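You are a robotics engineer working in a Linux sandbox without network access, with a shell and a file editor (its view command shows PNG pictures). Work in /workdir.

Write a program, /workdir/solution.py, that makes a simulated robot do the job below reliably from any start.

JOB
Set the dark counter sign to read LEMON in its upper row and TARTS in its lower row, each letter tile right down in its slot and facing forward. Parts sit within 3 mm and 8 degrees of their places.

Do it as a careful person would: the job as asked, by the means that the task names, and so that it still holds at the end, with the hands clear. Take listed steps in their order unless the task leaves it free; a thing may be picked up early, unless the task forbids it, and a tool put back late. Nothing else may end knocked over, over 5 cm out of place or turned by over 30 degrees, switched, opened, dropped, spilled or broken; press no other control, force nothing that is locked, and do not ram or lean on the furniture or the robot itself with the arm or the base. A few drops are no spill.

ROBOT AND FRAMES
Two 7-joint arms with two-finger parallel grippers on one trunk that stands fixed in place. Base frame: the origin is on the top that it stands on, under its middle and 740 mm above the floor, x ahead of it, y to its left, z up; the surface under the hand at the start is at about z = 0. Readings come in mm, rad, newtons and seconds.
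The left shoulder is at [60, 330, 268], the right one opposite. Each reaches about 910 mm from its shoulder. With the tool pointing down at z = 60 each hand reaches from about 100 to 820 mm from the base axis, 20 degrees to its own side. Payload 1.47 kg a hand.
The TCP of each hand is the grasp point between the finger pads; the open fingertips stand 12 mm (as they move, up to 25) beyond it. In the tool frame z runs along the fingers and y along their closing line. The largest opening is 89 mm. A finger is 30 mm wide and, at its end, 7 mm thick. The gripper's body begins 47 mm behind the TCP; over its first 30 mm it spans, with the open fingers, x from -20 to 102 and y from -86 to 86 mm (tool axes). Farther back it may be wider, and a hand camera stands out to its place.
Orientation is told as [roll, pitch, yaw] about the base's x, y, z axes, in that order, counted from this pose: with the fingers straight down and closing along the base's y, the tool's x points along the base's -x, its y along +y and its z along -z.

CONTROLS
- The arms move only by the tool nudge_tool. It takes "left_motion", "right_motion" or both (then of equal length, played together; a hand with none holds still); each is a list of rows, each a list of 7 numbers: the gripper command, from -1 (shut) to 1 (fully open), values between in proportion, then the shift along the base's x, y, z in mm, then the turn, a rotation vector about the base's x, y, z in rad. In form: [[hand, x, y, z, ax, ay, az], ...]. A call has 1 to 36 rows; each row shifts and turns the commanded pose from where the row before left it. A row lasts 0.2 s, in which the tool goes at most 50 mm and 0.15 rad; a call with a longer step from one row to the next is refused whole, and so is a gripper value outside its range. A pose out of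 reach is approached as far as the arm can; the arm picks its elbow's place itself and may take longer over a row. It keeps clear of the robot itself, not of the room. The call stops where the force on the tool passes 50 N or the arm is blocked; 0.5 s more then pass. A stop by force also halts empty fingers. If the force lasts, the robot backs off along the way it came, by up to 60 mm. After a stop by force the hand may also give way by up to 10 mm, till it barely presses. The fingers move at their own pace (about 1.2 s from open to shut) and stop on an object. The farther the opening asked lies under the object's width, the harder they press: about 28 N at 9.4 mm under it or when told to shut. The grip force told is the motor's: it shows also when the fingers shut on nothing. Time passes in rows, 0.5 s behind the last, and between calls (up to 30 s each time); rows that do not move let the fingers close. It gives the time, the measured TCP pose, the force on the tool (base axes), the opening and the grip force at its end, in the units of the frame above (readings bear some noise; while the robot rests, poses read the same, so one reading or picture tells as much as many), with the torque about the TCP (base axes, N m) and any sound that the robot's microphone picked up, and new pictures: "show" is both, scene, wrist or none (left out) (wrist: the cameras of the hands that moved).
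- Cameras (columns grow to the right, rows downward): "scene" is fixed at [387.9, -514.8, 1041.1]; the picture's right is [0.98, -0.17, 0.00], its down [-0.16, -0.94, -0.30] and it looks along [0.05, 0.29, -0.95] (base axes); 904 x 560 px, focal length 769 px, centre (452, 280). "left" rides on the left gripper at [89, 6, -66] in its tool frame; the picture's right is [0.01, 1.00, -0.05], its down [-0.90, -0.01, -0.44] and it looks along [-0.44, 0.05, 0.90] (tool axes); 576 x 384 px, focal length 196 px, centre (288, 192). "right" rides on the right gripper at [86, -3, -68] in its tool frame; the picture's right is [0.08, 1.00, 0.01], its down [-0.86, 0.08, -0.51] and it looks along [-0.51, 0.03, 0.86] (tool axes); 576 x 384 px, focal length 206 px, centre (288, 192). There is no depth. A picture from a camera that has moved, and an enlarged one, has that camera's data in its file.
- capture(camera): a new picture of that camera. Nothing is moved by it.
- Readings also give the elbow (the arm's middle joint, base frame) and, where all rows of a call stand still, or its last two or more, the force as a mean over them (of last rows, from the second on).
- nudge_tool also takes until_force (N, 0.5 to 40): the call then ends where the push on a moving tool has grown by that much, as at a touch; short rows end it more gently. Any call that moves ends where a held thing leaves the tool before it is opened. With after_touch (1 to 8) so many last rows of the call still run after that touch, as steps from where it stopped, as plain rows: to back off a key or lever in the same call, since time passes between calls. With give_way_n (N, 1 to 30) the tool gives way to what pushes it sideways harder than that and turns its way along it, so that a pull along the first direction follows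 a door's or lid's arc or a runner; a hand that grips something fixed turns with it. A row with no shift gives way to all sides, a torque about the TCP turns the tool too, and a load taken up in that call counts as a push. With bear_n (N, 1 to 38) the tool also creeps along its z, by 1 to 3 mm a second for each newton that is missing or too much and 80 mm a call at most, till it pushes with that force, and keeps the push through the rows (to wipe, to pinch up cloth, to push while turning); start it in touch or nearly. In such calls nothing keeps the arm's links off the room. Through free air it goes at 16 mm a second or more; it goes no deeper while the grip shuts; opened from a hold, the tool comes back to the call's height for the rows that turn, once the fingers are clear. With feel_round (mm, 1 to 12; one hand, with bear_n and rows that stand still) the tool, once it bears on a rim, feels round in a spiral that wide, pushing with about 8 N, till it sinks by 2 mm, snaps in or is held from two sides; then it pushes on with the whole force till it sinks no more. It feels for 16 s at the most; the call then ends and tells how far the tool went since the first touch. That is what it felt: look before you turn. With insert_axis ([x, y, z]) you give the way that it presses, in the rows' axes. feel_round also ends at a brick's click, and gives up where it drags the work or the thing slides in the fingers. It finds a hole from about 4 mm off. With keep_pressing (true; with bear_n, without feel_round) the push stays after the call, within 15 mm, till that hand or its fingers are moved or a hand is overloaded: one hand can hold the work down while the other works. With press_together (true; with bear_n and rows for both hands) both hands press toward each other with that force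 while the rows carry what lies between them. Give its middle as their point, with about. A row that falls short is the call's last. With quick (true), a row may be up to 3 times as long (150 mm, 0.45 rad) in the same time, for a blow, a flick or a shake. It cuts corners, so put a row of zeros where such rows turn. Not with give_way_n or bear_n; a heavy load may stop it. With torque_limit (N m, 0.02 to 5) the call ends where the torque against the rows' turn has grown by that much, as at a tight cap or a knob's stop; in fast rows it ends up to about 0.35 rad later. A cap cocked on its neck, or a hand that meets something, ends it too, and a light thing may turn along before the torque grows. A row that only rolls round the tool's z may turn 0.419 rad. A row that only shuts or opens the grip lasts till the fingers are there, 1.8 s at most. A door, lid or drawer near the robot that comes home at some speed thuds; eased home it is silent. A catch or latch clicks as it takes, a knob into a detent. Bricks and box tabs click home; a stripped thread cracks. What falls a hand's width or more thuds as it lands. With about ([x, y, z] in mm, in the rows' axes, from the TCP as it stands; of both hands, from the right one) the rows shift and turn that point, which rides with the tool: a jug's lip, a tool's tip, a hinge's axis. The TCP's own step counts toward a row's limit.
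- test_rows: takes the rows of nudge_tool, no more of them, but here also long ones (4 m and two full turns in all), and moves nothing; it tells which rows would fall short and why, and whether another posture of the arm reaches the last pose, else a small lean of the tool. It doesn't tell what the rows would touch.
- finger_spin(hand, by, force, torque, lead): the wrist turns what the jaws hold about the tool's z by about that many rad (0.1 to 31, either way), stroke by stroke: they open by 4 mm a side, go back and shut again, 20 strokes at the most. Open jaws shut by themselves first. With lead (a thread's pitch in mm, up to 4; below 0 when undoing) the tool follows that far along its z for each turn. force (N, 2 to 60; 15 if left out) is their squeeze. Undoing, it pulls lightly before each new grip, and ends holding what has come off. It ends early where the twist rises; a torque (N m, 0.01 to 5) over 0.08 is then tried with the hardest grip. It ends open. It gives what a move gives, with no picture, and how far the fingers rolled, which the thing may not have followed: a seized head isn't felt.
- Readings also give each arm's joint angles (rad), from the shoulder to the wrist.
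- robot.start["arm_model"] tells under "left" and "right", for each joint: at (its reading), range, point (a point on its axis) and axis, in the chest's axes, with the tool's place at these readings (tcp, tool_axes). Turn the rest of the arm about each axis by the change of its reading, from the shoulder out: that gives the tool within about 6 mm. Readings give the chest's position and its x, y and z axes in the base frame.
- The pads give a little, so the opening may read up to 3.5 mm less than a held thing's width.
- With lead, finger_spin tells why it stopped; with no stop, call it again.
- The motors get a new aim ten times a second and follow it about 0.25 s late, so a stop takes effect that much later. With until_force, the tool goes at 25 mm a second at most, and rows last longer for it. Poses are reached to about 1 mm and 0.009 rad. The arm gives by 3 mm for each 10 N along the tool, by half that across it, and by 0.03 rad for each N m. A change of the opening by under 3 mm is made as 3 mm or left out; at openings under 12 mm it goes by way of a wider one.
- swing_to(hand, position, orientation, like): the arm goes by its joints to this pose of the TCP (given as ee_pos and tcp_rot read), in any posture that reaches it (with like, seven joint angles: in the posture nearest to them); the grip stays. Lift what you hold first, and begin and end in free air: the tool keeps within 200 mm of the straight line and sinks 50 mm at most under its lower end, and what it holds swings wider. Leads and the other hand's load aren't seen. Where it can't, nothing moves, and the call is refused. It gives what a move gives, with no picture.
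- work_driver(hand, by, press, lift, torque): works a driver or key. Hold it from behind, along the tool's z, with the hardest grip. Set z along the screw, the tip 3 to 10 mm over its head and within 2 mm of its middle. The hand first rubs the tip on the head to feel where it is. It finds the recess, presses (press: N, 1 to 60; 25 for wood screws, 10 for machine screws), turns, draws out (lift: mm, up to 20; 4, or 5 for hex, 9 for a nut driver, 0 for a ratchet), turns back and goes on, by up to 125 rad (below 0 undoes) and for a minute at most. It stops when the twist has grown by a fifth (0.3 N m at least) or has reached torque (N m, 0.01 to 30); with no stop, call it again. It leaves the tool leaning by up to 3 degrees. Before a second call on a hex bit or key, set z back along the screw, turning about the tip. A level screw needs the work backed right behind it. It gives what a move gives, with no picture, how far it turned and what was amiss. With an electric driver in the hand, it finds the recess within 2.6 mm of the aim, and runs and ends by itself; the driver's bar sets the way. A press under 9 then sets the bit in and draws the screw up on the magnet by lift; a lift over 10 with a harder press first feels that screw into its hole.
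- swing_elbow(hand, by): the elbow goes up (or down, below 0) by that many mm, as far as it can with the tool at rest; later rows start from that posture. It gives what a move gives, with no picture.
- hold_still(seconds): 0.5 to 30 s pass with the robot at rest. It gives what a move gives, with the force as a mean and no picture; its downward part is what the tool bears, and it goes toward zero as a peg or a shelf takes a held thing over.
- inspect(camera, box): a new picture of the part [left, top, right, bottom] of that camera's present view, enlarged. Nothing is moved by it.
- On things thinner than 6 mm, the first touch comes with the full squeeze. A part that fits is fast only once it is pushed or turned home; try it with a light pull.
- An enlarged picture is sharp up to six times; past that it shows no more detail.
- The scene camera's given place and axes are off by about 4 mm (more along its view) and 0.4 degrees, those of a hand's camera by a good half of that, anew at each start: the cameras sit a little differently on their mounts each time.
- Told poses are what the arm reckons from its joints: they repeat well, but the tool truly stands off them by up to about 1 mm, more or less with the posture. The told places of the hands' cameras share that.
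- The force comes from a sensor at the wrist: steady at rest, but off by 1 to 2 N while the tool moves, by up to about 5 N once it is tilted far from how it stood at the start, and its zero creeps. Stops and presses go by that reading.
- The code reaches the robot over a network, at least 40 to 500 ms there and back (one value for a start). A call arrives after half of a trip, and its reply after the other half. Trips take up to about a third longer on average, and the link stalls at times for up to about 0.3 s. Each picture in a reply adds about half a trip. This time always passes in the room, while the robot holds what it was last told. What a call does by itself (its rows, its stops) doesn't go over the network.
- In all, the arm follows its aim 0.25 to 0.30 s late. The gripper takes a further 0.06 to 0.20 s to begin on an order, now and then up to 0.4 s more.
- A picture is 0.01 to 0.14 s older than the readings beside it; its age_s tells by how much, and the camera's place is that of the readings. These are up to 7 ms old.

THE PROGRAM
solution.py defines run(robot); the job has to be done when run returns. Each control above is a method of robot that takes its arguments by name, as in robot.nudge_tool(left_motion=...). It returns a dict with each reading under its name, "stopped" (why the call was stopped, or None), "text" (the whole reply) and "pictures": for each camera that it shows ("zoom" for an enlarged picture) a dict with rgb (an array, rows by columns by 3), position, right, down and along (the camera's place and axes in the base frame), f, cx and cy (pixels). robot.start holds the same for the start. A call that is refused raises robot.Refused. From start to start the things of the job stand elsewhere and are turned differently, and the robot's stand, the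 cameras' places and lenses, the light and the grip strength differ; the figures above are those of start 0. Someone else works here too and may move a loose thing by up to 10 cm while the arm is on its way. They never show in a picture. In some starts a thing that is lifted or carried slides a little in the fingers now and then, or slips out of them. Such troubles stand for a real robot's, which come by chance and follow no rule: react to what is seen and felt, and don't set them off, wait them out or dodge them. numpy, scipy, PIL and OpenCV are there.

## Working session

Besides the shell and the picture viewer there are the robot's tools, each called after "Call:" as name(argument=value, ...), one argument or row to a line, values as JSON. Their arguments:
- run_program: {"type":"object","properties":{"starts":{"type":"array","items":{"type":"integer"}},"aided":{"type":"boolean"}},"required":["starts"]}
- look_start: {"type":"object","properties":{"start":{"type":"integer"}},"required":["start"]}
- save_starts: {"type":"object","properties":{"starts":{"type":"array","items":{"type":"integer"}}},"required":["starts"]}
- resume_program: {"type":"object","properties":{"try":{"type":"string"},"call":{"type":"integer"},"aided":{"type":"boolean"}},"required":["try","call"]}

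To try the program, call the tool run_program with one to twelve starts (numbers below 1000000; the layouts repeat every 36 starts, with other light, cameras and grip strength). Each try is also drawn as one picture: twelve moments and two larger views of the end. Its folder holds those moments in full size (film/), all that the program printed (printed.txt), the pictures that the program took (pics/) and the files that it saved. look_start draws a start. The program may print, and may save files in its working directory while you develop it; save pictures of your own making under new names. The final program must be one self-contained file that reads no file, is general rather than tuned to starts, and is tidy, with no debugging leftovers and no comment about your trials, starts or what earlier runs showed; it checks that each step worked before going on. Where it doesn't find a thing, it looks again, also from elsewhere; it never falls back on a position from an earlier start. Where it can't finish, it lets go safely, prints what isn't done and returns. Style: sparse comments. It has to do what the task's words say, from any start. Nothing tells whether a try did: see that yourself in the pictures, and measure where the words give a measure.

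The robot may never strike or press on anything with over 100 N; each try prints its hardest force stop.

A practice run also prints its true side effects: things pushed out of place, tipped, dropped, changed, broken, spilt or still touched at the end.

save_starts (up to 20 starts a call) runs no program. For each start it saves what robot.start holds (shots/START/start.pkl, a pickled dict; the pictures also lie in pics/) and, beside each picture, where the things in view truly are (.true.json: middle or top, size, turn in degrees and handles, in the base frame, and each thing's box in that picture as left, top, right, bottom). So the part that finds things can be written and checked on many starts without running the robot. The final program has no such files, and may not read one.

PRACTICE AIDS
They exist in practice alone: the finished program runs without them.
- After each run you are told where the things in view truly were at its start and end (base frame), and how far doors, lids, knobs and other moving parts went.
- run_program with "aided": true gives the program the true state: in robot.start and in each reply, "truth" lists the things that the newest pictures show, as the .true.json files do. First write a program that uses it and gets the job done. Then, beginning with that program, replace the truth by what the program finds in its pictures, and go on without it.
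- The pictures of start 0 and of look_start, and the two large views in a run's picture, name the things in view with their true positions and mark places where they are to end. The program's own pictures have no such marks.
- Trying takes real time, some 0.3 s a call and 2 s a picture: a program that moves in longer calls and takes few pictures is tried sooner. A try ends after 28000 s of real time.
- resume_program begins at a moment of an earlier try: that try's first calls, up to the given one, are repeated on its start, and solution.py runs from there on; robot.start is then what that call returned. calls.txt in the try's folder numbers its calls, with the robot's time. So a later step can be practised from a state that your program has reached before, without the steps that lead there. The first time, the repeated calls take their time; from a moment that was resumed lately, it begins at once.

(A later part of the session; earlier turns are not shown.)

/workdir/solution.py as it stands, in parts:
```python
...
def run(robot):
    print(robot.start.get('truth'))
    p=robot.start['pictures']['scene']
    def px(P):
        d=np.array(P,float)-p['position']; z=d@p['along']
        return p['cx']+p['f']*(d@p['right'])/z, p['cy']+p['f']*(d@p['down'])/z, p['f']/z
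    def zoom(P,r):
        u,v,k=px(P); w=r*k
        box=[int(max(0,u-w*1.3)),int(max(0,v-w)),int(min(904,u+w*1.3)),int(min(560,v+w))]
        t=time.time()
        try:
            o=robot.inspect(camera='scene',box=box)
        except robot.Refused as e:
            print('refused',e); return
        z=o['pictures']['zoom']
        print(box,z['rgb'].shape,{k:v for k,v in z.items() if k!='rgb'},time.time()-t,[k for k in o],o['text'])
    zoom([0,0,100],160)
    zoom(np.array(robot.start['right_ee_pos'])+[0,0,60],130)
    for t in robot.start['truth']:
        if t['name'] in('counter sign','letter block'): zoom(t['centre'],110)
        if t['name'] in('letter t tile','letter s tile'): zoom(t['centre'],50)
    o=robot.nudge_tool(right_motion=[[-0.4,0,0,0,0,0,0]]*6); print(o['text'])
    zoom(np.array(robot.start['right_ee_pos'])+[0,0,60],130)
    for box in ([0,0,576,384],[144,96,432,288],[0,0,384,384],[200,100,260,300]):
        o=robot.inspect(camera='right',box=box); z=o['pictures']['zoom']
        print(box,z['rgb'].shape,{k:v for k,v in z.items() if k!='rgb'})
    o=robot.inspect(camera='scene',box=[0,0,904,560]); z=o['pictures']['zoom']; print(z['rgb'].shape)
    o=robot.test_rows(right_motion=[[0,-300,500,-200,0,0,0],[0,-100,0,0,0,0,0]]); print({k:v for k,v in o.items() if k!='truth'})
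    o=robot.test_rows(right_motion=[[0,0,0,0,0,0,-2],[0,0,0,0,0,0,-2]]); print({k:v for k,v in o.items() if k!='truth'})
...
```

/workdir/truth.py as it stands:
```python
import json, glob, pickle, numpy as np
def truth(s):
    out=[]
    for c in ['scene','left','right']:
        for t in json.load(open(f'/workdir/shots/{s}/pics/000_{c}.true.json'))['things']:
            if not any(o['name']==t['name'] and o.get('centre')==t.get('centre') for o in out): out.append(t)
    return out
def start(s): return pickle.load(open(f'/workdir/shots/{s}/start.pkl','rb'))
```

```bash
cd /workdir && python3 - <<'E'
from truth import *
np.set_printoptions(precision=2,suppress=True,linewidth=150)
for s in (0,36,72,9,45,81,21,57):
    print(s,[(t['name'].replace('letter ','').replace(' tile',''),t['centre'],t['yaw'],t['tilt']) for t in truth(s) if t['name'] in('counter sign','letter l tile','letter s tile','letter a tile')], start(s)['left_ee_pos'],start(s)['right_ee_pos'])
for s in range(36):
    for t in truth(s):
        if t['name'] in('sign card','lid','glass storage jar'): print(s,t['name'],t['size'],t['foot_top_z'],end='; ')
print()
from scipy.spatial.transform import Rotation as R
for h in('left','right'):
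    m=start(0)['arm_model'][h]
    Rr=np.eye(3); p=np.zeros(3)
    for i in range(7):
        a=np.array(m['axis'][i]); c=np.array(m['point'][i])
        print(h,i,Rr@a,Rr@c+p)
        Q=R.from_rotvec(-a*m['at'][i]).as_matrix()
        p=p+Rr@(c-Q@c); Rr=Rr@Q
    print(Rr@m['tcp']+p, (Rr@np.array(m['tool_axes']).T).round(2).tolist())
print(np.array([start(s)['left_ee_pos']+start(s)['right_ee_pos'] for s in range(36)]).round().astype(int)[:, [2,5]].T)
print(np.abs(np.array([start(s)['left_tcp_rot']+start(s)['right_tcp_rot'] for s in range(36)])).max(0))
E
```

```text
0 [('counter sign', [434.0, -139.0, 25.0], 134.0, 0), ('a', [643.0, -225.0, 66.0], 129.0, 0), ('s', [442.0, -366.0, 26.0], -29.0, 0), ('l', [148.0, -24.0, 66.0], 105.0, 0)] [462.0, -25.1, 311.5] [404.6, -506.9, 316.4]
36 [('counter sign', [434.0, -139.0, 25.0], 134.0, 0), ('a', [643.0, -225.0, 66.0], 129.0, 0), ('s', [442.0, -366.0, 26.0], -29.0, 0), ('l', [148.0, -24.0, 66.0], 105.0, 0)] [510.4, -16.7, 278.7] [393.1, -407.2, 274.8]
72 [('counter sign', [434.0, -139.0, 25.0], 134.0, 0), ('a', [643.0, -225.0, 66.0], 128.0, 0), ('s', [442.0, -366.0, 26.0], -29.0, 0), ('l', [148.0, -24.0, 66.0], 105.0, 0)] [462.9, 4.2, 312.9] [344.1, -308.3, 360.2]
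9 [('counter sign', [380.0, -25.0, 18.0], -137.0, 0), ('a', [176.0, 152.0, 60.0], 129.0, 0), ('s', [348.0, -191.0, 19.0], 177.0, 0), ('l', [89.0, 195.0, -1.0], 9.0, 90)] [442.1, 136.4, 293.1] [395.0, -241.2, 334.3]
45 [('counter sign', [380.0, -25.0, 18.0], -137.0, 0), ('s', [348.0, -191.0, 19.0], 177.0, 0), ('l', [89.0, 195.0, -1.0], 9.0, 90)] [502.1, 86.7, 333.1] [407.9, -218.1, 297.9]
81 [('counter sign', [380.0, -25.0, 18.0], -137.0, 0), ('a', [176.0, 152.0, 60.0], 129.0, 0), ('s', [348.0, -191.0, 19.0], 177.0, 0)] [447.4, 118.1, 285.0] [408.6, -217.1, 302.1]
21 [('counter sign', [389.0, 112.0, 21.0], 26.0, 0), ('a', [206.0, -93.0, 63.0], -148.0, 0), ('s', [202.0, 63.0, 12.0], -48.0, 90), ('l', [693.0, 375.0, 22.0], -147.0, 0)] [478.1, 390.1, 289.2] [389.4, -39.1, 325.5]
57 [('counter sign', [389.0, 112.0, 21.0], 26.0, 0), ('a', [206.0, -93.0, 63.0], -148.0, 0), ('s', [202.0, 63.0, 12.0], -48.0, 90), ('l', [693.0, 375.0, 22.0], -147.0, 0)] [428.2, 339.7, 264.7] [382.5, -81.4, 290.5]
0 sign card [302.0, 149.0, 189.0] [0.0, 188.0]; 3 lid [93.0, 93.0, 24.0] [138.0, 162.0]; 4 sign card [277.0, 137.0, 173.0] [-7.0, 166.0]; 5 sign card [294.0, 145.0, 184.0] [-6.0, 178.0]; 6 sign card [283.0, 140.0, 177.0] [-4.0, 172.0]; 11 sign card [295.0, 145.0, 184.0] [-8.0, 176.0]; 14 sign card [318.0, 157.0, 199.0] [-5.0, 194.0]; 15 sign card [295.0, 146.0, 184.0] [-9.0, 176.0]; 16 sign card [278.0, 137.0, 174.0] [-5.0, 169.0]; 17 lid [97.0, 97.0, 25.0] [144.0, 168.0]; 17 glass storage jar [97.0, 97.0, 159.0] [-6.0, 153.0]; 18 sign card [297.0, 147.0, 186.0] [-9.0, 177.0]; 19 sign card [305.0, 151.0, 190.0] [-3.0, 188.0]; 21 sign card [325.0, 160.0, 203.0] [-5.0, 198.0]; 22 lid [100.0, 100.0, 25.0] [150.0, 175.0]; 22 glass storage jar [100.0, 100.0, 164.0] [-4.0, 160.0]; 24 sign card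 [291.0, 144.0, 182.0] [-8.0, 174.0]; 25 sign card [303.0, 149.0, 189.0] [-1.0, 188.0]; 26 sign card [285.0, 141.0, 178.0] [0.0, 178.0]; 26 lid [99.0, 99.0, 25.0] [152.0, 178.0]; 27 sign card [286.0, 141.0, 179.0] [-10.0, 169.0]; 28 sign card [302.0, 149.0, 189.0] [-8.0, 180.0]; 29 sign card [286.0, 141.0, 179.0] [-8.0, 171.0]; 31 sign card [290.0, 143.0, 181.0] [-1.0, 180.0]; 32 sign card [283.0, 140.0, 177.0] [-3.0, 174.0]; 33 sign card [287.0, 142.0, 179.0] [-1.0, 178.0]; 33 glass storage jar [100.0, 100.0, 164.0] [-1.0, 163.0]; 34 lid [97.0, 97.0, 25.0] [142.0, 166.0]; 34 glass storage jar [97.0, 97.0, 159.0] [-8.0, 151.0]; 35 sign card [307.0, 152.0, 192.0] [-8.0, 184.0]; 
left 0 [ 0.  0. -1.] [ 60. 330.   0.]
left 1 [0. 1. 0.] [ 60. 330.   0.]
left 2 [ 0.  0. -1.] [ 59.95 330.01 293.07]
left 3 [ 0.  1. -0.] [112.51 330.04 293.03]
left 4 [ 0. -0. -1.] [ 34.96 330.04 635.46]
left 5 [ 0.  1. -0.] [ 34.96 330.04 635.46]
left 6 [ 0.  0. -1.] [-41.13 330.03 732.46]
[-41.19 330.02 882.26] [[-1.0, -0.0, -0.0], [0.0, -1.0, -0.0], [-0.0, -0.0, 1.0]]
right 0 [0. 0. 1.] [  60. -330.    0.]
right 1 [0. 1. 0.] [  60. -330.    0.]
right 2 [0. 0. 1.] [  60.07 -330.04  293.05]
right 3 [0. 1. 0.] [ 112.56 -329.99  293.06]
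right 4 [ 0. -0.  1.] [  35.14 -329.98  635.58]
right 5 [ 0.  1. -0.] [  35.14 -329.98  635.58]
right 6 [0. 0. 1.] [ -40.89 -329.97  732.59]
[ -40.9  -330.02  882.39] [[-1.0, -0.0, 0.0], [0.0, -1.0, 0.0], [0.0, 0.0, 1.0]]
[[312 332 315 251 318 225 291 297 290 293 302 306 295 300 334 290 271 274 267 359 352 289 297 319 304 347 360 343 351 259 276 279 299 230 244 246]
 [316 276 295 261 315 296 342 290 336 334 284 292 290 283 256 347 356 333 298 266 178 326 300 330 290 324 317 263 311 343 347 258 274 336 291 254]]
[0.   0.   0.01 0.   0.   0.  ]
```

```bash
cd /workdir && cat > ov.py <<'E'
from truth import *
import cv2
def proj(p,P):
    d=np.asarray(P,float)-p['position']; z=d@p['along']
    return np.stack([p['cx']+p['f']*(d@p['right'])/z, p['cy']+p['f']*(d@p['down'])/z],-1),z
ims=[]
for s in (20,28,17,9,34,16,7,8):
    p=start(s)['pictures']['scene']
    xs=np.arange(-330,120,1.0); zs=np.arange(560,-20,-1.0)
    X,Z=np.meshgrid(xs,zs); uv,_=proj(p,np.stack([X,0*X,Z],-1))
    im=cv2.remap(p['rgb'],(uv[...,0]-.5).astype('f4'),(uv[...,1]-.5).astype('f4'),cv2.INTER_CUBIC)[...,::-1].copy()
    for x in range(-300,101,50):
        for z in range(0,551,50):
            cv2.circle(im,(x+330,560-z),2 if x%100==0 and z%100==0 else 1,(0,0,255) if x else (0,255,255),-1)
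    cv2.putText(im,str(s),(5,20),0,0.7,(0,0,255),2)
    ims.append(im)
cv2.imwrite('view/a.png',np.vstack([np.hstack(ims[:4]),np.hstack(ims[4:])]))
E
python3 ov.py
```

```text
(no output)
```

View /workdir/view/a.png

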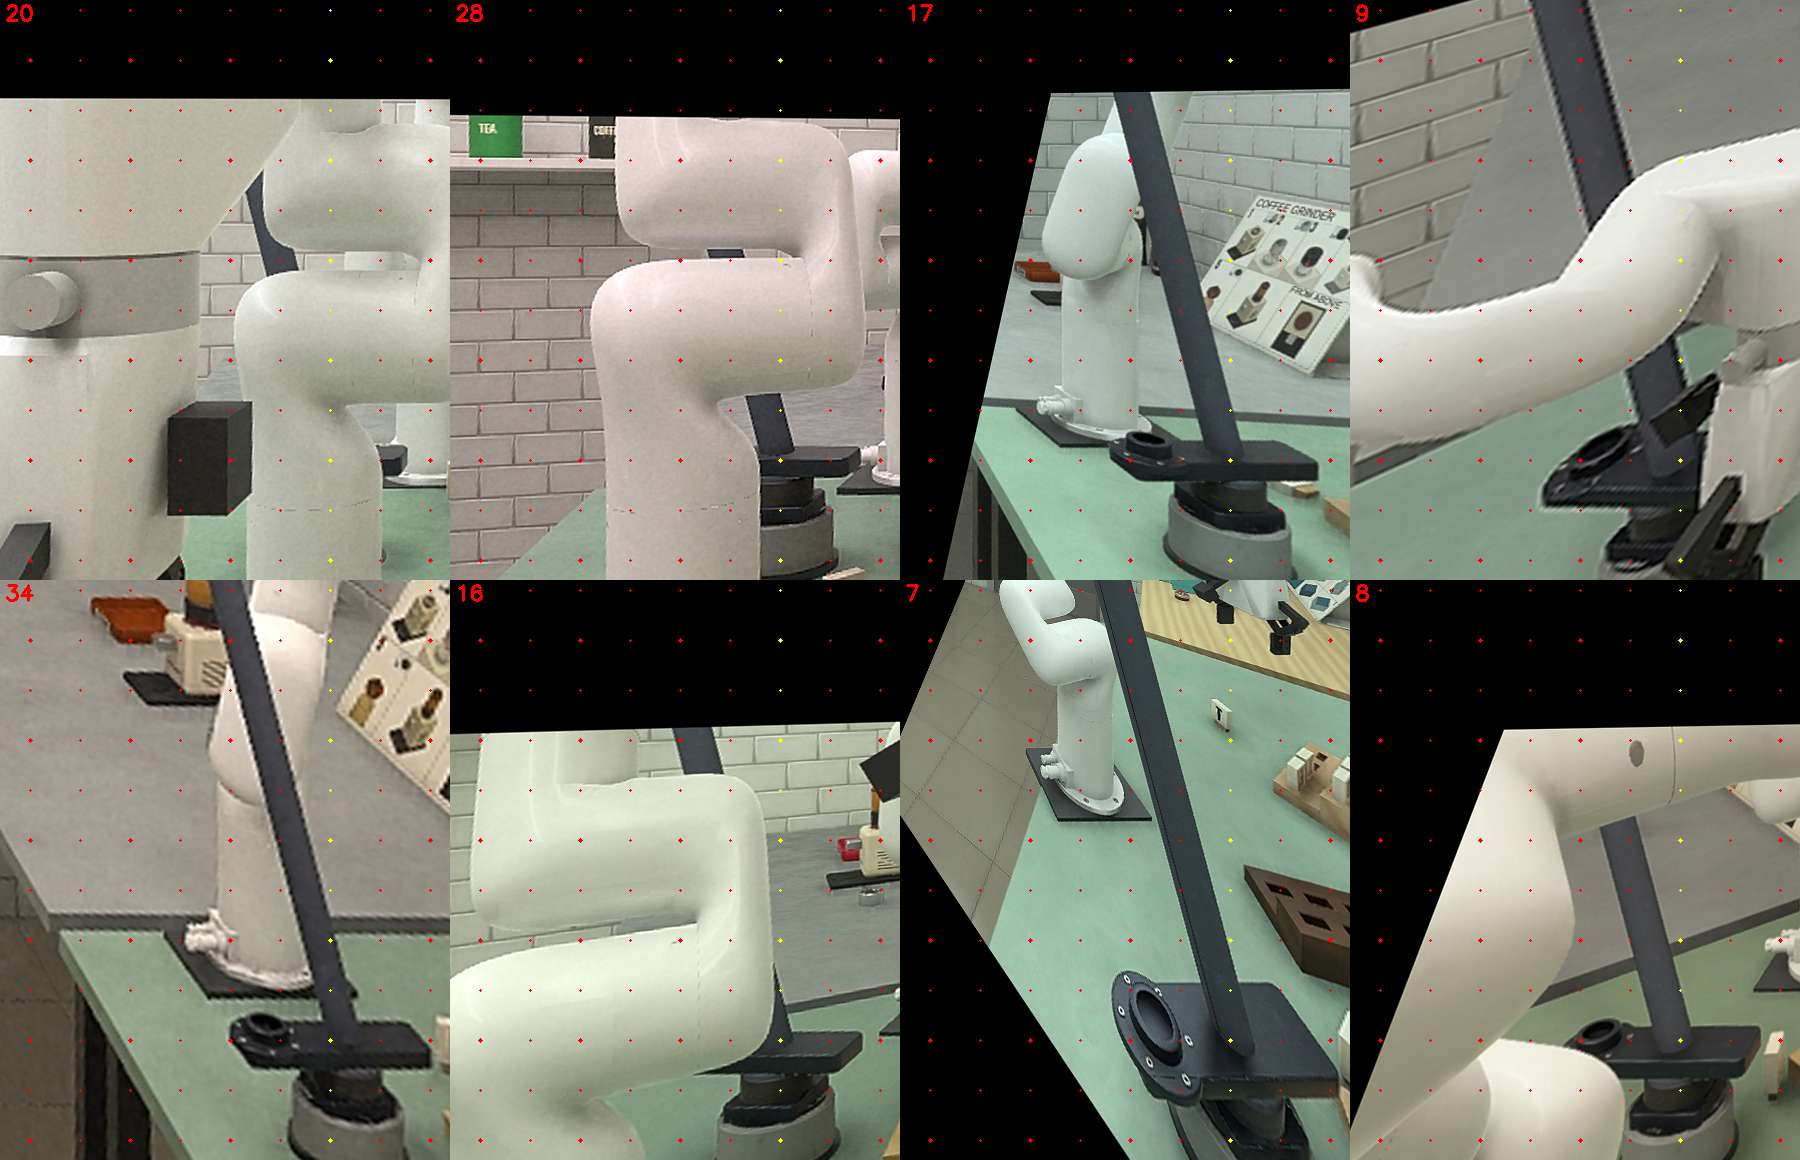

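```bash
cd /workdir && mkdir -p exp && cat > exp/kin.py <<'E'
import numpy as np, time, pickle
from scipy.spatial.transform import Rotation
np.set_printoptions(precision=3,suppress=True,linewidth=170)
DOWN=np.diag([-1.,1,-1])
def rot(v): return Rotation.from_rotvec(v).as_matrix()
def rotvec(R): return Rotation.from_matrix(R).as_rotvec()
def skew(a): return np.array([[0,-a[2],a[1]],[a[2],0,-a[0]],[-a[1],a[0],0]])
class Arm:
    def __init__(s,start,h):
        m=start['arm_model'][h]; c=np.array(start['chest position'])
        s.at=np.array(m['at']); s.lim=np.array(m['range']); s.pt=np.array(m['point'])+c
        s.ax=np.array(m['axis']); s.ax/=np.linalg.norm(s.ax,axis=1)[:,None]
        s.p0=np.array(m['tcp'])+c; s.R0=Rotation.from_matrix(np.array(m['tool_axes']).T).as_matrix()
    def fk(s,q):
        R=np.eye(3);p=np.zeros(3);A=[];P=[]
        for i in range(7):
            A.append(R@s.ax[i]);P.append(R@s.pt[i]+p)
            Q=rot(s.ax[i]*(q[i]-s.at[i])); p=p+R@(s.pt[i]-Q@s.pt[i]); R=R@Q
        return R@s.p0+p,R@s.R0,np.array(A),np.array(P)
    def ik(s,p,R,q):
        q=np.array(q,float)
        for it in range(200):
            a,b,A,P=s.fk(q); e=np.r_[(p-a)/300,rotvec(R@b.T)]
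            if np.abs(e).max()<1e-5: break
            J=np.c_[np.cross(A,a-P)/300,A].T
            d=J.T@np.linalg.solve(J@J.T+1e-4*np.eye(6),e); q+=d*min(1,.1/np.abs(d).max())
        return q
def pose(o,h): return np.array(o[h+'_ee_pos']),Rotation.from_euler('xyz',o[h+'_tcp_rot']).as_matrix()@DOWN
def rpy(R): return Rotation.from_matrix(R@DOWN).as_euler('xyz').tolist()
E
cat exp/kin.py - > solution.py <<'E'
def run(robot):
    h='right'; A=Arm(robot.start,h); L=Arm(robot.start,'left'); st={'o':robot.start}
    def swing(q,h='right',A=A):
        p,R,_,_=A.fk(q); t=time.time()
        try: o=robot.swing_to(hand=h,position=p.tolist(),orientation=rpy(R),like=list(map(float,q)))
        except robot.Refused as e: print('REFUSED',np.array(q),e); return
        P,Q=pose(o,h); qq=np.array(o[h+'_joint angles'])
        print('swing',np.array(q),'dq',qq-q,'dp',P-p,'dr',rotvec(Q@R.T),'fkerr',A.fk(qq)[0]-P,'t %.1f real %.1f'%(o['time_s']-st['o']['time_s'],time.time()-t),o['stopped'],[k for k in o if k not in robot.start]); st['o']=o
    def nudge(rows,**k):
        t=time.time(); p,R=pose(st['o'],h); q=np.array(st['o'][h+'_joint angles'])
        for r in rows: p=p+r[1:4]; R=rot(r[4:])@R; q=A.ik(p,R,q)
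        o=robot.nudge_tool(right_motion=rows,**k); P,Q=pose(o,h); qq=np.array(o[h+'_joint angles'])
        print(' nudge',qq,'dq',qq-q,'delbow',np.array(o[h+'_elbow'])-A.fk(q)[3][3],'p',P,'dp',P-p,'dr',rotvec(Q@R.T),'t %.1f real %.1f'%(o['time_s']-st['o']['time_s'],time.time()-t),o['stopped'],o[h+'_contact_force'],o[h+'_width']); st['o']=o
    swing([-.5,-.3,0,2.3,0,1.14,-2],'left',L)
    home=np.array([0,-.3,0,2.3,0,1.14,0])
    swing(home); print(st['o']['text'])
    swing(home+[0,0,0,0,0,0,3]); swing(home+[0,0,0,0,0,0,-3]); swing(home)
    for sw in(0,.6,-.6,1.2):
        q=A.ik(np.array([350,-450,280.]),rot([0,0,3.])@DOWN,[sw,.5,-sw*1.3,2,0,1,0])
        swing(q)
        nudge([[1,0,0,0,0,0,0]]*3)
        nudge([[1,0,0,-20,0,0,0]]*6)
        nudge([[1,0,0,1,0,0,0]]*30)
        nudge([[1,0,0,15,0,0,0]]*6)
    swing(A.ik(np.array([350,-450,280.]),rot([0.3,-0.4,0])@rot([0,0,2.])@DOWN,home))
    swing(home+[1.5,0,0,0,0,0,0]);swing(home+[-1.5,0,0,0,0,0,0]); swing(home)
    swing(A.ik(np.array([300,-760,150.]),rot([0,0,2.])@DOWN,home+[-1,0,0,0,0,0,0]))
    for d in (.3,.3,-.3,-.3,.1,.1): nudge([[1,d,0,0,0,0,0]])
    nudge([[1,0,0,-22,0,0,0]]*5)
    for g in (1,0.2,-.25,-.7):
        nudge([[g,0,0,0,0,0,0]])
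        nudge([[g,0,0,-1.5,0,0,0]]*30,until_force=3)
        nudge([[g,0,0,0,0,0,0]]*2)
        nudge([[g,0,0,15,0,0,0]])
E
```

```text
(no output)
```

Call:
run_program(
  starts=[33],
)

```text
start 33: the program ran to its end; ended at 129 s after 53 calls; force stops 1, the hardest at 62 N; side effects: none; picture: runs/005_start33/film.png
truly, at the start (base frame, mm): counter sign middle [297.0, -218.0, 25.0], turned 100.0 degrees; letter t tile middle [206.0, -618.0, 26.0], turned 1.0 degrees; letter a tile middle [331.0, -541.0, 66.0], turned 71.0 degrees; letter r tile middle [360.0, -459.0, 66.0], turned -109.0 degrees; letter t tile middle [232.0, -3.0, 66.0], turned -78.0 degrees; letter s tile middle [167.0, -447.0, 26.0], turned -93.0 degrees; letter l tile middle [163.0, 72.0, 37.0], turned 102.0 degrees; letter e tile middle [172.0, 29.0, 37.0], turned 102.0 degrees; letter m tile middle [297.0, -483.0, 37.0], turned -109.0 degrees; letter o tile middle [214.0, 83.0, 66.0], turned -78.0 degrees; letter n tile middle [114.0, -93.0, 26.0], turned -145.0 degrees; letter h tile middle [241.0, -46.0, 66.0], turned -78.0 degrees; letter c tile middle [223.0, 40.0, 66.0], turned -78.0 degrees; sign card middle [548.0, -316.0, 89.0], turned -82.0 degrees; letter block middle [200.0, 13.0, 25.0], turned -78.0 degrees; glass storage jar middle [438.0, 275.0, 81.0], turned -121.0 degrees
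truly, at the end (base frame, mm): counter sign middle [297.0, -218.0, 25.0], turned 100.0 degrees; letter t tile middle [206.0, -618.0, 26.0], turned 1.0 degrees; letter a tile middle [331.0, -541.0, 66.0], turned 71.0 degrees; letter r tile middle [360.0, -459.0, 66.0], turned -109.0 degrees; letter t tile middle [232.0, -3.0, 66.0], turned -78.0 degrees; letter l tile middle [163.0, 72.0, 37.0], turned 102.0 degrees; letter e tile middle [172.0, 29.0, 37.0], turned 102.0 degrees; letter o tile middle [214.0, 83.0, 66.0], turned -78.0 degrees; letter n tile middle [114.0, -93.0, 26.0], turned -145.0 degrees; letter u tile middle [316.0, -583.0, 66.0], turned -109.0 degrees; glass storage jar middle [438.0, 275.0, 81.0], turned -121.0 degrees; letter block middle [312.0, -512.0, 25.0], turned -109.0 degrees; letter p tile middle [345.0, -500.0, 66.0], turned -109.0 degrees; letter c tile middle [223.0, 40.0, 66.0], turned -78.0 degrees
[ 0.002 -0.001 -0.002  0.002  0.002 -0.001  0.001] delbow [-0.265  0.343 -0.41 ] p [ 300.4 -759.1   35.8] dp [-0.2  0.6 -0.6] dr [-0.     0.001  0.   ] t 0.9 real 0.6 None [-0.1, -0.6, -0.3] 52.9
 nudge [-0.974  0.384 -0.089  2.154  0.051  0.609  0.042] dq [-0.003  0.001 -0.001 -0.001  0.002  0.001 -0.003] delbow [-0.527  0.146 -0.425] p [ 299.7 -760.1   36.1] dp [-0.7 -1.   0.3] dr [0. 0. 0.] t 1.3 real 0.6 None [0.1, -0.4, -0.3] 32.8
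 nudge [-0.974  0.412 -0.086  2.154  0.056  0.579  0.038] dq [ 0.007 -0.082 -0.009  0.005 -0.009  0.076  0.007] delbow [-10.302  17.118  13.744] p [ 299.7 -759.8   23.5] dp [ 0.   0.3 32.4] dr [ 0.    -0.001 -0.   ] t 2.8 real 1.3 stopped in row 11 (right hand): the force on the tool changed by as much as was asked; the commanded pose now lies on the row's line, as far along as the tool got [-0.5, -0.2, 0.2] 32.8
 nudge [-0.974  0.412 -0.087  2.154  0.056  0.579  0.038] dq [ 0.    -0.001 -0.001 -0.001 -0.     0.     0.001] delbow [-0.048  0.583 -0.435] p [ 299.7 -759.8   23.5] dp [0. 0. 0.] dr [0. 0. 0.] t 1.1 real 0.6 None [-0.4, -0.3, 0.0] 32.8
 nudge [-0.969  0.379 -0.093  2.152  0.051  0.614  0.042] dq [ 0.002  0.001 -0.003 -0.001  0.    -0.001  0.001] delbow [ 0.265 -0.144 -0.296] p [ 299.9 -759.7   38.6] dp [0.2 0.1 0.1] dr [-0.     0.001  0.   ] t 0.9 real 0.6 None [0.0, -0.1, 0.0] 32.8
 nudge [-0.969  0.377 -0.093  2.152  0.051  0.616  0.042] dq [-0.001 -0.    -0.001 -0.001  0.     0.001 -0.   ] delbow [-0.024 -0.365 -0.315] p [ 299.9 -759.8   38.7] dp [ 0.  -0.1  0.1] dr [0. 0. 0.] t 1.3 real 0.6 None [-0.1, -0.2, -0.1] 12.9
 nudge [-0.97   0.412 -0.089  2.154  0.058  0.579  0.037] dq [ 0.007 -0.075 -0.009  0.003 -0.009  0.07   0.006] delbow [-9.086 15.26  13.369] p [ 300.  -760.    24.2] dp [ 0.1 -0.2 30.5] dr [ 0.    -0.001 -0.   ] t 3.1 real 1.4 stopped in row 12 (right hand): the force on the tool changed by as much as was asked; the commanded pose now lies on the row's line, as far along as the tool got [-0.1, -0.5, 0.0] 12.9
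 nudge [-0.97   0.412 -0.089  2.154  0.058  0.579  0.038] dq [ 0.001  0.     0.     0.001 -0.    -0.002  0.002] delbow [ 0.512 -0.006  0.332] p [ 300.  -760.    24.2] dp [0. 0. 0.] dr [-0.     0.001  0.   ] t 1.0 real 0.6 None [0.0, -0.3, -0.2] 12.9
 nudge [-0.965  0.377 -0.094  2.152  0.052  0.616  0.04 ] dq [ 0.002  0.    -0.     0.     0.001 -0.001 -0.002] delbow [ 0.083 -0.33  -0.203] p [ 300.  -759.9   39. ] dp [ 0.   0.1 -0.2] dr [0. 0. 0.] t 0.9 real 0.5 None [0.0, -0.1, -0.5] 12.9
```

```bash
cd /workdir && cat $(ls -d runs/*start33 | tail -1)/printed.txt | tr -s ' '
```

```text
swing [-0.5 -0.3 0. 2.3 0. 1.14 -2. ] dq [ 0.573 0.223 -0.044 -0.232 -0.017 0.003 -0.142] dp [ 114.947 -193.975 4.379] dr [ 0.013 -0.002 -0.677] fkerr [ 0.255 0.114 -0.094] t 1.9 real 1.0 stopped (left hand): the force on the tool passed its limit at 62 N (the readings are from after the stop); the commanded pose is now the measured one ['stops so far', 'stopped (left hand)']
swing [ 0. -0.3 0. 2.3 0. 1.14 0. ] dq [-0.012 0. 0.012 0. 0.003 0. 0. ] dp [-0.117 0.349 -0.114] dr [ 0. 0.001 -0.002] fkerr [ 0.116 -0.061 0.105] t 2.9 real 1.4 None ['stops so far']
time_s: 4.8
left_ee_pos: [512.4, 318.8, 249.9]
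left_tcp_rot: [0.003, -0.012, 0.965]
left_contact_force: [0.0, -0.1, -0.2]
left_torque: [0.0, 0.0, -0.01]
left_width: 88.8
left_grasp_force: 0.1
left_joint angles: [0.075, -0.073, -0.044, 2.061, -0.017, 1.15, -2.136]
left_elbow: [91.0, 330.2, 564.2]
right_ee_pos: [443.6, -329.7, 244.6]
right_tcp_rot: [0.0, 0.001, 3.14]
right_contact_force: [0.1, -0.3, 0.2]
right_torque: [0.05, 0.01, -0.01]
right_width: 88.8
right_grasp_force: 0.2
right_joint angles: [-0.012, -0.3, 0.012, 2.3, 0.003, 1.14, 0.0]
right_elbow: [23.9, -329.1, 562.8]
chest position: [0.1, 0.0, 268.0]
chest axes: [[1.0, 0.0001, 0.0], [-0.0001, 1.0, 0.0], [0.0, 0.0, 1.0]]
stops so far: 1, the hardest at 62 N
swing [ 0. -0.3 0. 2.3 0. 1.14 3. ] dq [-0.028 0.003 0.028 -0.001 0.005 0.001 -0.007] dp [ 0.077 0.091 -0.314] dr [-0.004 0.003 0.001] fkerr [-0.079 0.202 -0.541] t 4.2 real 1.9 None ['stops so far']
swing [ 0. -0.3 0. 2.3 0. 1.14 -3. ] dq [ 0.023 0.002 -0.021 -0.001 -0.005 0.001 0.007] dp [ 0.07 0.007 -0.414] dr [ 0.002 0.001 -0.003] fkerr [-0.044 0.3 -0.036] t 7.6 real 3.7 None ['stops so far']
swing [ 0. -0.3 0. 2.3 0. 1.14 0. ] dq [-0.03 0.003 0.03 -0.003 0.009 0.003 -0.009] dp [ 0.183 0.549 -0.014] dr [0. 0.004 0.004] fkerr [-0.037 0.476 -0.163] t 4.2 real 2.1 None ['stops so far']
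swing [-0.181 -0.576 -0.169 2.406 -0.095 1.306 -0.156] dq [-0.007 -0.002 0.005 0.003 0.002 -0.004 -0.005] dp [-0.2 -0.6 -0.3] dr [-0.001 -0.004 0. ] fkerr [0.203 0.084 0.163] t 1.3 real 0.7 None ['stops so far']
 nudge [-0.188 -0.576 -0.164 2.409 -0.094 1.304 -0.162] dq [ 0. 0.003 0.001 -0.001 -0.002 0.003 -0.001] delbow [ 0.419 -0.347 0.527] p [ 349.9 -450.6 279.7] dp [0.1 0. 0. ] dr [-0.002 0.002 0.002] t 1.4 real 0.7 None [-0.2, -0.2, 0.2] 88.8
 nudge [-0.194 -0.461 -0.197 2.679 -0.112 0.918 -0.164] dq [-0.001 0.001 0.001 -0.002 0.001 0.003 -0.001] delbow [ 0.769 -0.091 -0.137] p [ 349.9 -450.3 159.6] dp [ 0. 0.3 -0.1] dr [0.001 0.002 0. ] t 1.9 real 0.9 None [0.3, -0.5, -0.1] 88.8
 nudge [-0.194 -0.51 -0.187 2.623 -0.108 1.019 -0.161] dq [-0.001 -0.001 0. 0. -0. -0.004 0.001] delbow [-0.512 -0.184 0.114] p [ 350.3 -450.3 189.5] dp [ 0.4 0. -0.1] dr [-0. -0.001 0. ] t 6.7 real 2.8 None [0.0, -0.3, 0.0] 88.8
 nudge [-0.188 -0.579 -0.161 2.409 -0.093 1.304 -0.161] dq [-0. -0.004 0.002 0.001 -0. 0.001 0. ] delbow [-0.862 0.741 -0.14 ] p [ 349.8 -449.7 280.2] dp [-0.5 0.6 0.7] dr [0. 0. 0.] t 1.9 real 1.0 None [0.5, -0.5, -0.5] 88.8
swing [ 0.534 -0.783 -0.682 2.38 -0.465 1.435 0.221] dq [-0.051 0.022 0.029 0.006 0.029 -0.018 -0.031] dp [-0.3 -0.2 0.2] dr [ 0.002 -0.002 0. ] fkerr [-0.35 0.091 -0.396] t 1.6 real 0.8 None ['stops so far']
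 nudge [ 0.482 -0.759 -0.651 2.386 -0.435 1.415 0.188] dq [-0.002 0.001 0.002 0.002 0.001 -0.002 -0.001] delbow [ 0.18 0.183 -0.041] p [ 349.6 -449.9 280.2] dp [-0.1 0.3 0. ] dr [0. 0. 0.] t 1.3 real 0.5 None [0.1, -0.2, -0.5] 88.8
 nudge [ 0.473 -0.656 -0.831 2.648 -0.546 1.045 0.197] dq [-0.003 0.011 0.003 -0.004 0.009 -0.003 -0.007] delbow [2.727 1.95 1.927] p [ 349.9 -450.2 159.7] dp [ 0.3 -0.3 -0.5] dr [ 0.001 0.006 -0. ] t 1.9 real 0.8 None [0.6, 0.0, 0.1] 88.8
 nudge [ 0.475 -0.71 -0.782 2.594 -0.525 1.152 0.202] dq [ 0.008 -0.009 -0.007 0.002 -0.01 0.001 0.007] delbow [-1.408 -1.981 -1.035] p [ 350.1 -450.4 189.6] dp [ 0.2 -0.2 -0.1] dr [-0.001 -0.004 -0. ] t 6.7 real 2.9 None [0.2, 0.0, -0.2] 88.8
 nudge [ 0.485 -0.759 -0.653 2.382 -0.436 1.419 0.188] dq [-0.001 -0.001 0.003 -0.001 0. 0.002 -0.001] delbow [-0.77 0.359 -0.543] p [ 349.4 -450.3 280.1] dp [-0.7 0.1 0.5] dr [-0. 0. 0.002] t 1.9 real 1.7 None [0.3, -0.3, -0.4] 88.8
swing [-0.972 -0.642 0.451 2.398 0.271 1.344 -0.523] dq [ 0.059 0.014 -0.041 0.005 -0.03 -0.014 0.029] dp [-0.1 -0.2 -0.7] dr [-0.004 -0.001 0.002] fkerr [ 0.458 0.107 -0.079] t 2.6 real 1.2 None ['stops so far']
 nudge [-0.913 -0.63 0.408 2.403 0.239 1.332 -0.492] dq [ 0. -0. -0.001 -0.001 -0.002 0.002 0.002] delbow [ 0.349 -0.563 -0.106] p [ 349.8 -450. 279.8] dp [-0.1 0.2 0.5] dr [-0.001 0. -0. ] t 1.3 real 0.6 None [0.0, -0.5, 0.3] 88.8
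 nudge [-0.902 -0.508 0.501 2.667 0.291 0.953 -0.49 ] dq [ 0. 0.008 -0.003 -0.008 -0.002 0.008 -0. ] delbow [ 1.925 -1.591 0.451] p [ 350.2 -449.8 160.1] dp [0.4 0.2 0.3] dr [ 0.008 0.004 -0. ] t 1.9 real 1.0 None [-0.2, 0.1, -0.3] 88.8
 nudge [-0.894 -0.559 0.466 2.613 0.278 1.056 -0.49 ] dq [ 0.007 -0.001 -0.007 0.002 -0.003 -0.003 0.004] delbow [-1.217 -0.462 -0.189] p [ 349.9 -450.3 190.3] dp [-0.3 -0.5 0.2] dr [-0. -0.001 0. ] t 6.7 real 2.8 None [0.1, 0.1, -0.3] 88.8
 nudge [-0.904 -0.625 0.4 2.398 0.237 1.337 -0.49 ] dq [ 0.002 -0.003 -0.001 0.001 0. -0. 0.001] delbow [-0.868 -0.046 -0.271] p [ 349.9 -449.8 280.3] dp [0. 0.5 0. ] dr [0. 0. 0.] t 1.9 real 1.0 None [0.4, -0.5, -0.2] 88.8
swing [ 2.008 0.696 -2.576 2.391 0.357 1.378 -0.611] dq [-0.071 0.032 0.047 -0.003 0.041 0.017 -0.04 ] dp [ 0.1 -0.1 -0. ] dr [-0.004 -0.001 -0.001] fkerr [0.152 0.029 0.071] t 4.9 real 2.4 None ['stops so far']
 nudge [ 1.937 0.728 -2.527 2.388 0.396 1.395 -0.651] dq [-0. -0.002 0.002 -0.001 -0.002 0.001 -0. ] delbow [ 0.201 -0.419 -0.079] p [ 350.1 -450.2 280. ] dp [ 0. -0.1 0. ] dr [0. 0.002 0. ] t 1.3 real 0.7 None [0.3, 0.4, -0.6] 88.8
 nudge [ 1.927 0.637 -2.346 2.656 0.517 1.025 -0.672] dq [-0.015 0.01 0.015 0.001 0.016 0.005 -0.012] delbow [ 1.866 3.458 -1.977] p [ 349.7 -449.9 159.6] dp [-0.4 0.3 -0.4] dr [0. 0. 0.] t 2.0 real 1.0 None [0.2, 0.0, -0.1] 88.8
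 nudge [ 1.934 0.686 -2.4 2.602 0.489 1.129 -0.67 ] dq [ 0.002 0. -0.001 0.002 0.001 -0.002 0.001] delbow [-0.36 -0.035 -0.42 ] p [ 349.6 -449.8 189.3] dp [-0.1 0.1 -0.3] dr [-0. -0.002 -0. ] t 6.7 real 2.9 None [0.1, -0.1, -0.1] 88.8
 nudge [ 1.932 0.728 -2.525 2.384 0.4 1.401 -0.653] dq [ 0.009 -0.011 -0.006 -0.007 -0.008 0.003 0.008] delbow [-0.927 -3.277 1.672] p [ 350. -449.8 280.6] dp [0.4 0. 1.3] dr [ 0.004 0.001 -0.001] t 1.9 real 1.0 None [0.1, -0.1, -0.6] 88.8
swing [-0.349 -0.756 -0.294 2.607 0.301 1.11 0.445] dq [ 0.005 -0.003 -0.008 0.002 -0.003 -0. 0. ] dp [-0.602 0.199 0.102] dr [ 0.004 -0.002 0. ] fkerr [ 0.047 -0.488 -0.218] t 4.2 real 1.9 None ['stops so far']
swing [ 1.5 -0.3 0. 2.3 0. 1.14 0. ] dq [ 0.003 0.002 -0.002 -0.001 0. 0.003 0.003] dp [-0.785 -0.052 -0.214] dr [-0.004 0. -0.002] fkerr [ 0.322 -0.385 -0.361] t 3.1 real 1.7 None ['stops so far']
swing [-1.5 -0.3 0. 2.3 0. 1.14 0. ] dq [ 0.053 0.002 -0.051 -0.001 -0.016 0.001 0.012] dp [-0.787 -0.241 -0.214] dr [ 0.002 -0.002 -0.001] fkerr [-0.301 0.126 -0.369] t 4.1 real 2.0 None ['stops so far']
swing [ 0. -0.3 0. 2.3 0. 1.14 0. ] dq [ 0.002 -0.002 0.002 0.002 -0.003 -0.002 0.005] dp [0.083 1.249 0.286] dr [-0.004 -0.002 0.002] fkerr [-0.181 -0.34 -0.205] t 2.6 real 1.4 None ['stops so far']
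swing [-1.035 0.164 -0.028 2.076 0.006 0.902 0.076] dq [ 0.052 0.002 -0.049 -0.003 0.004 0.002 -0.003] dp [ 1.5 0.999 -0.1 ] dr [-0. 0.005 0.004] fkerr [-0.115 -0.642 0.393] t 2.8 real 1.3 None ['stops so far']
 nudge [-0.983 0.168 -0.079 2.072 0.01 0.904 0.072] dq [-0.001 0.002 -0.003 -0.001 0. -0.001 -0.002] delbow [-0.438 -0.374 -0.178] p [ 300.7 -759.8 149.7] dp [-1.1 -0.8 -0.2] dr [0. 0. 0.] t 1.7 real 0.9 None [-0.1, -0.4, -0.1] 88.8
 nudge [-0.984 0.168 -0.079 2.072 0.01 0.904 0.07 ] dq [-0.001 0. -0.001 -0. -0. -0.001 -0.001] delbow [-0.512 -0.016 -0.055] p [ 300.2 -760.1 149.6] dp [-0.8 -0.3 -0.1] dr [0. 0. 0.] t 0.9 real 0.4 None [0.0, -0.3, -0.4] 88.8
 nudge [-0.984 0.168 -0.079 2.072 0.01 0.904 0.07 ] dq [ 0. 0.001 -0. -0.002 -0.001 0. 0.001] delbow [-0.236 -0.076 -0.125] p [ 300.2 -760.1 149.7] dp [0.3 0. 0.1] dr [0. 0. 0.] t 0.9 real 0.4 None [0.0, -0.2, -0.3] 88.8
 nudge [-0.984 0.168 -0.079 2.072 0.01 0.904 0.07 ] dq [ 0. 0.001 -0. -0.001 -0.001 -0. 0.001] delbow [-0.213 -0.11 -0.139] p [ 300.2 -760.1 149.7] dp [0.3 0. 0. ] dr [0. 0. 0.] t 0.9 real 0.4 None [-0.1, -0.3, -0.1] 88.8
 nudge [-0.984 0.168 -0.079 2.072 0.01 0.904 0.07 ] dq [-0. 0.001 -0. -0.001 -0.001 -0. 0. ] delbow [-0.354 -0. -0.079] p [ 300.2 -760.1 149.7] dp [-0.1 0. 0. ] dr [0. 0. 0.] t 0.9 real 0.4 None [0.0, -0.3, -0.1] 88.8
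 nudge [-0.984 0.168 -0.079 2.072 0.01 0.904 0.07 ] dq [-0. 0.001 -0. -0.001 -0.001 -0. 0. ] delbow [-0.354 -0. -0.079] p [ 300.2 -760.1 149.7] dp [-0.1 0. 0. ] dr [0. 0. 0.] t 0.9 real 0.6 None [-0.1, -0.5, -0.1] 88.8
 nudge [-0.979 0.375 -0.082 2.152 0.045 0.62 0.047] dq [ 0.012 -0.001 -0.013 0.001 0.009 0.001 -0.006] delbow [ 1.331 0.539 -0.387] p [ 299.9 -760. 39.6] dp [-0.3 0.1 -0.1] dr [ 0.001 -0. -0. ] t 1.7 real 0.8 None [-0.1, -0.2, -0.3] 88.8
 nudge [-0.979 0.375 -0.082 2.152 0.044 0.62 0.047] dq [ 0.001 -0.001 -0. 0.001 -0.001 0. 0.002] delbow [-0.581 0.392 0.658] p [ 299.9 -760.1 39.9] dp [ 0. -0.1 0.3] dr [-0.001 0. 0. ] t 0.9 real 0.4 None [0.4, -0.1, -0.4] 88.8
 nudge [-0.983 0.445 -0.077 2.15 0.058 0.552 0.037] dq [ 0.004 -0.039 -0.005 0. -0. 0.04 0. ] delbow [-4.645 8.519 7.07 ] p [ 300. -760.7 11.1] dp [ 0.1 -0.6 16.2] dr [ 0. -0.001 -0. ] t 5.0 real 2.3 stopped in row 22 (right hand): the force on the tool changed by as much as was asked; the commanded pose now lies on the row's line, as far along as the tool got [-0.4, -0.3, 0.3] 88.8
 nudge [-0.983 0.445 -0.079 2.15 0.058 0.552 0.037] dq [-0.001 0. -0.001 -0.001 0.002 0.001 0. ] delbow [0.141 0.509 0.11 ] p [ 300.1 -760.7 11.2] dp [0.1 0. 0.1] dr [0. 0. 0.] t 1.1 real 0.8 None [-0.2, -0.3, 0.2] 88.8
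 nudge [-0.977 0.407 -0.084 2.154 0.052 0.585 0.042] dq [ 0.002 -0.002 -0.002 0.003 0. -0.002 0.002] delbow [-0.235 0.918 -0.115] p [ 299.9 -759.8 26.1] dp [-0.2 0.9 -0.1] dr [-0. 0.001 0. ] t 0.9 real 0.5 None [0.1, -0.5, -0.1] 88.8
 nudge [-0.977 0.407 -0.084 2.154 0.052 0.586 0.042] dq [-0.001 0. -0. -0. 0.001 0.001 0. ] delbow [-0.254 0.356 -0.422] p [ 300. -760. 26.2] dp [ 0.1 -0.2 0.1] dr [0. 0. 0.] t 1.5 real 0.7 None [0.3, -0.4, 0.0] 52.9
 nudge [-0.976 0.419 -0.082 2.152 0.054 0.574 0.04 ] dq [ 0.009 -0.1 -0.01 0.006 -0.012 0.093 0.009] delbow [-12.384 20.103 17.564] p [ 300.6 -759.7 21.4] dp [ 0.6 0.3 40.2] dr [ 0. -0.001 -0. ] t 1.8 real 1.0 stopped in row 6 (right hand): the force on the tool changed by as much as was asked; the commanded pose now lies on the row's line, as far along as the tool got [-0.1, -0.3, 0.3] 52.9
 nudge [-0.976 0.419 -0.082 2.152 0.054 0.574 0.042] dq [ 0. 0.001 0. -0.001 -0. -0. 0.002] delbow [ 0.063 -0.355 -0.47 ] p [ 300.6 -759.7 21.4] dp [0. 0. 0.] dr [0. 0. 0.] t 1.1 real 0.7 None [-0.1, -0.5, 0.3] 52.9
 nudge [-0.972 0.382 -0.087 2.154 0.051 0.609 0.045] dq [ 0.002 -0.001 -0.002 0.002 0.002 -0.001 0.001] delbow [-0.265 0.343 -0.41 ] p [ 300.4 -759.1 35.8] dp [-0.2 0.6 -0.6] dr [-0. 0.001 0. ] t 0.9 real 0.6 None [-0.1, -0.6, -0.3] 52.9
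 nudge [-0.974 0.384 -0.089 2.154 0.051 0.609 0.042] dq [-0.003 0.001 -0.001 -0.001 0.002 0.001 -0.003] delbow [-0.527 0.146 -0.425] p [ 299.7 -760.1 36.1] dp [-0.7 -1. 0.3] dr [0. 0. 0.] t 1.3 real 0.6 None [0.1, -0.4, -0.3] 32.8
 nudge [-0.974 0.412 -0.086 2.154 0.056 0.579 0.038] dq [ 0.007 -0.082 -0.009 0.005 -0.009 0.076 0.007] delbow [-10.302 17.118 13.744] p [ 299.7 -759.8 23.5] dp [ 0. 0.3 32.4] dr [ 0. -0.001 -0. ] t 2.8 real 1.3 stopped in row 11 (right hand): the force on the tool changed by as much as was asked; the commanded pose now lies on the row's line, as far along as the tool got [-0.5, -0.2, 0.2] 32.8
 nudge [-0.974 0.412 -0.087 2.154 0.056 0.579 0.038] dq [ 0. -0.001 -0.001 -0.001 -0. 0. 0.001] delbow [-0.048 0.583 -0.435] p [ 299.7 -759.8 23.5] dp [0. 0. 0.] dr [0. 0. 0.] t 1.1 real 0.6 None [-0.4, -0.3, 0.0] 32.8
 nudge [-0.969 0.379 -0.093 2.152 0.051 0.614 0.042] dq [ 0.002 0.001 -0.003 -0.001 0. -0.001 0.001] delbow [ 0.265 -0.144 -0.296] p [ 299.9 -759.7 38.6] dp [0.2 0.1 0.1] dr [-0. 0.001 0. ] t 0.9 real 0.6 None [0.0, -0.1, 0.0] 32.8
 nudge [-0.969 0.377 -0.093 2.152 0.051 0.616 0.042] dq [-0.001 -0. -0.001 -0.001 0. 0.001 -0. ] delbow [-0.024 -0.365 -0.315] p [ 299.9 -759.8 38.7] dp [ 0. -0.1 0.1] dr [0. 0. 0.] t 1.3 real 0.6 None [-0.1, -0.2, -0.1] 12.9
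 nudge [-0.97 0.412 -0.089 2.154 0.058 0.579 0.037] dq [ 0.007 -0.075 -0.009 0.003 -0.009 0.07 0.006] delbow [-9.086 15.26 13.369] p [ 300. -760. 24.2] dp [ 0.1 -0.2 30.5] dr [ 0. -0.001 -0. ] t 3.1 real 1.4 stopped in row 12 (right hand): the force on the tool changed by as much as was asked; the commanded pose now lies on the row's line, as far along as the tool got [-0.1, -0.5, 0.0] 12.9
 nudge [-0.97 0.412 -0.089 2.154 0.058 0.579 0.038] dq [ 0.001 0. 0. 0.001 -0. -0.002 0.002] delbow [ 0.512 -0.006 0.332] p [ 300. -760. 24.2] dp [0. 0. 0.] dr [-0. 0.001 0. ] t 1.0 real 0.6 None [0.0, -0.3, -0.2] 12.9
 nudge [-0.965 0.377 -0.094 2.152 0.052 0.616 0.04 ] dq [ 0.002 0. -0. 0. 0.001 -0.001 -0.002] delbow [ 0.083 -0.33 -0.203] p [ 300. -759.9 39. ] dp [ 0. 0.1 -0.2] dr [0. 0. 0.] t 0.9 real 0.5 None [0.0, -0.1, -0.5] 12.9
```

```bash
cd /workdir && cat > ov.py <<'E'
from truth import *
import cv2,sys
def proj(p,P):
    d=np.asarray(P,float)-p['position']; z=d@p['along']
    zz=np.maximum(z,1e-3)
    return np.stack([p['cx']+p['f']*(d@p['right'])/zz, p['cy']+p['f']*(d@p['down'])/zz],-1),z
rows=[]
for s in map(int,sys.argv[1:]):
    ims=[];d=start(s)
    for c in('scene','left','right'):
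        p=d['pictures'][c]
        xs=np.arange(1200,-400,-6.0); ys=np.arange(900,-900,-6.0)
        Y,X=np.meshgrid(ys,xs); uv,_=proj(p,np.stack([X,Y,0*X],-1))
        im=cv2.remap(p['rgb'],(uv[...,0]-.5).astype('f4'),(uv[...,1]-.5).astype('f4'),cv2.INTER_LINEAR)[...,::-1].copy()
        P=lambda x,y:(int((900-y)/6),int((1200-x)/6))
        for y in(330,-330): cv2.circle(im,P(60,y),10,(0,0,255),1)
        for h in('left','right'): cv2.circle(im,P(*d[h+'_ee_pos'][:2]),17,(255,0,0),1)
        cv2.putText(im,str(s),(5,20),0,0.7,(0,0,255),2)
        ims.append(im)
    rows.append(np.hstack(ims))
n=len(rows)//2
cv2.imwrite('view/a.png',np.hstack([np.vstack(rows[:n]),np.vstack(rows[n:])]))
E
python3 ov.py 33 4 15 17 19 21 25 29 34 20
```

```text
(no output)
```

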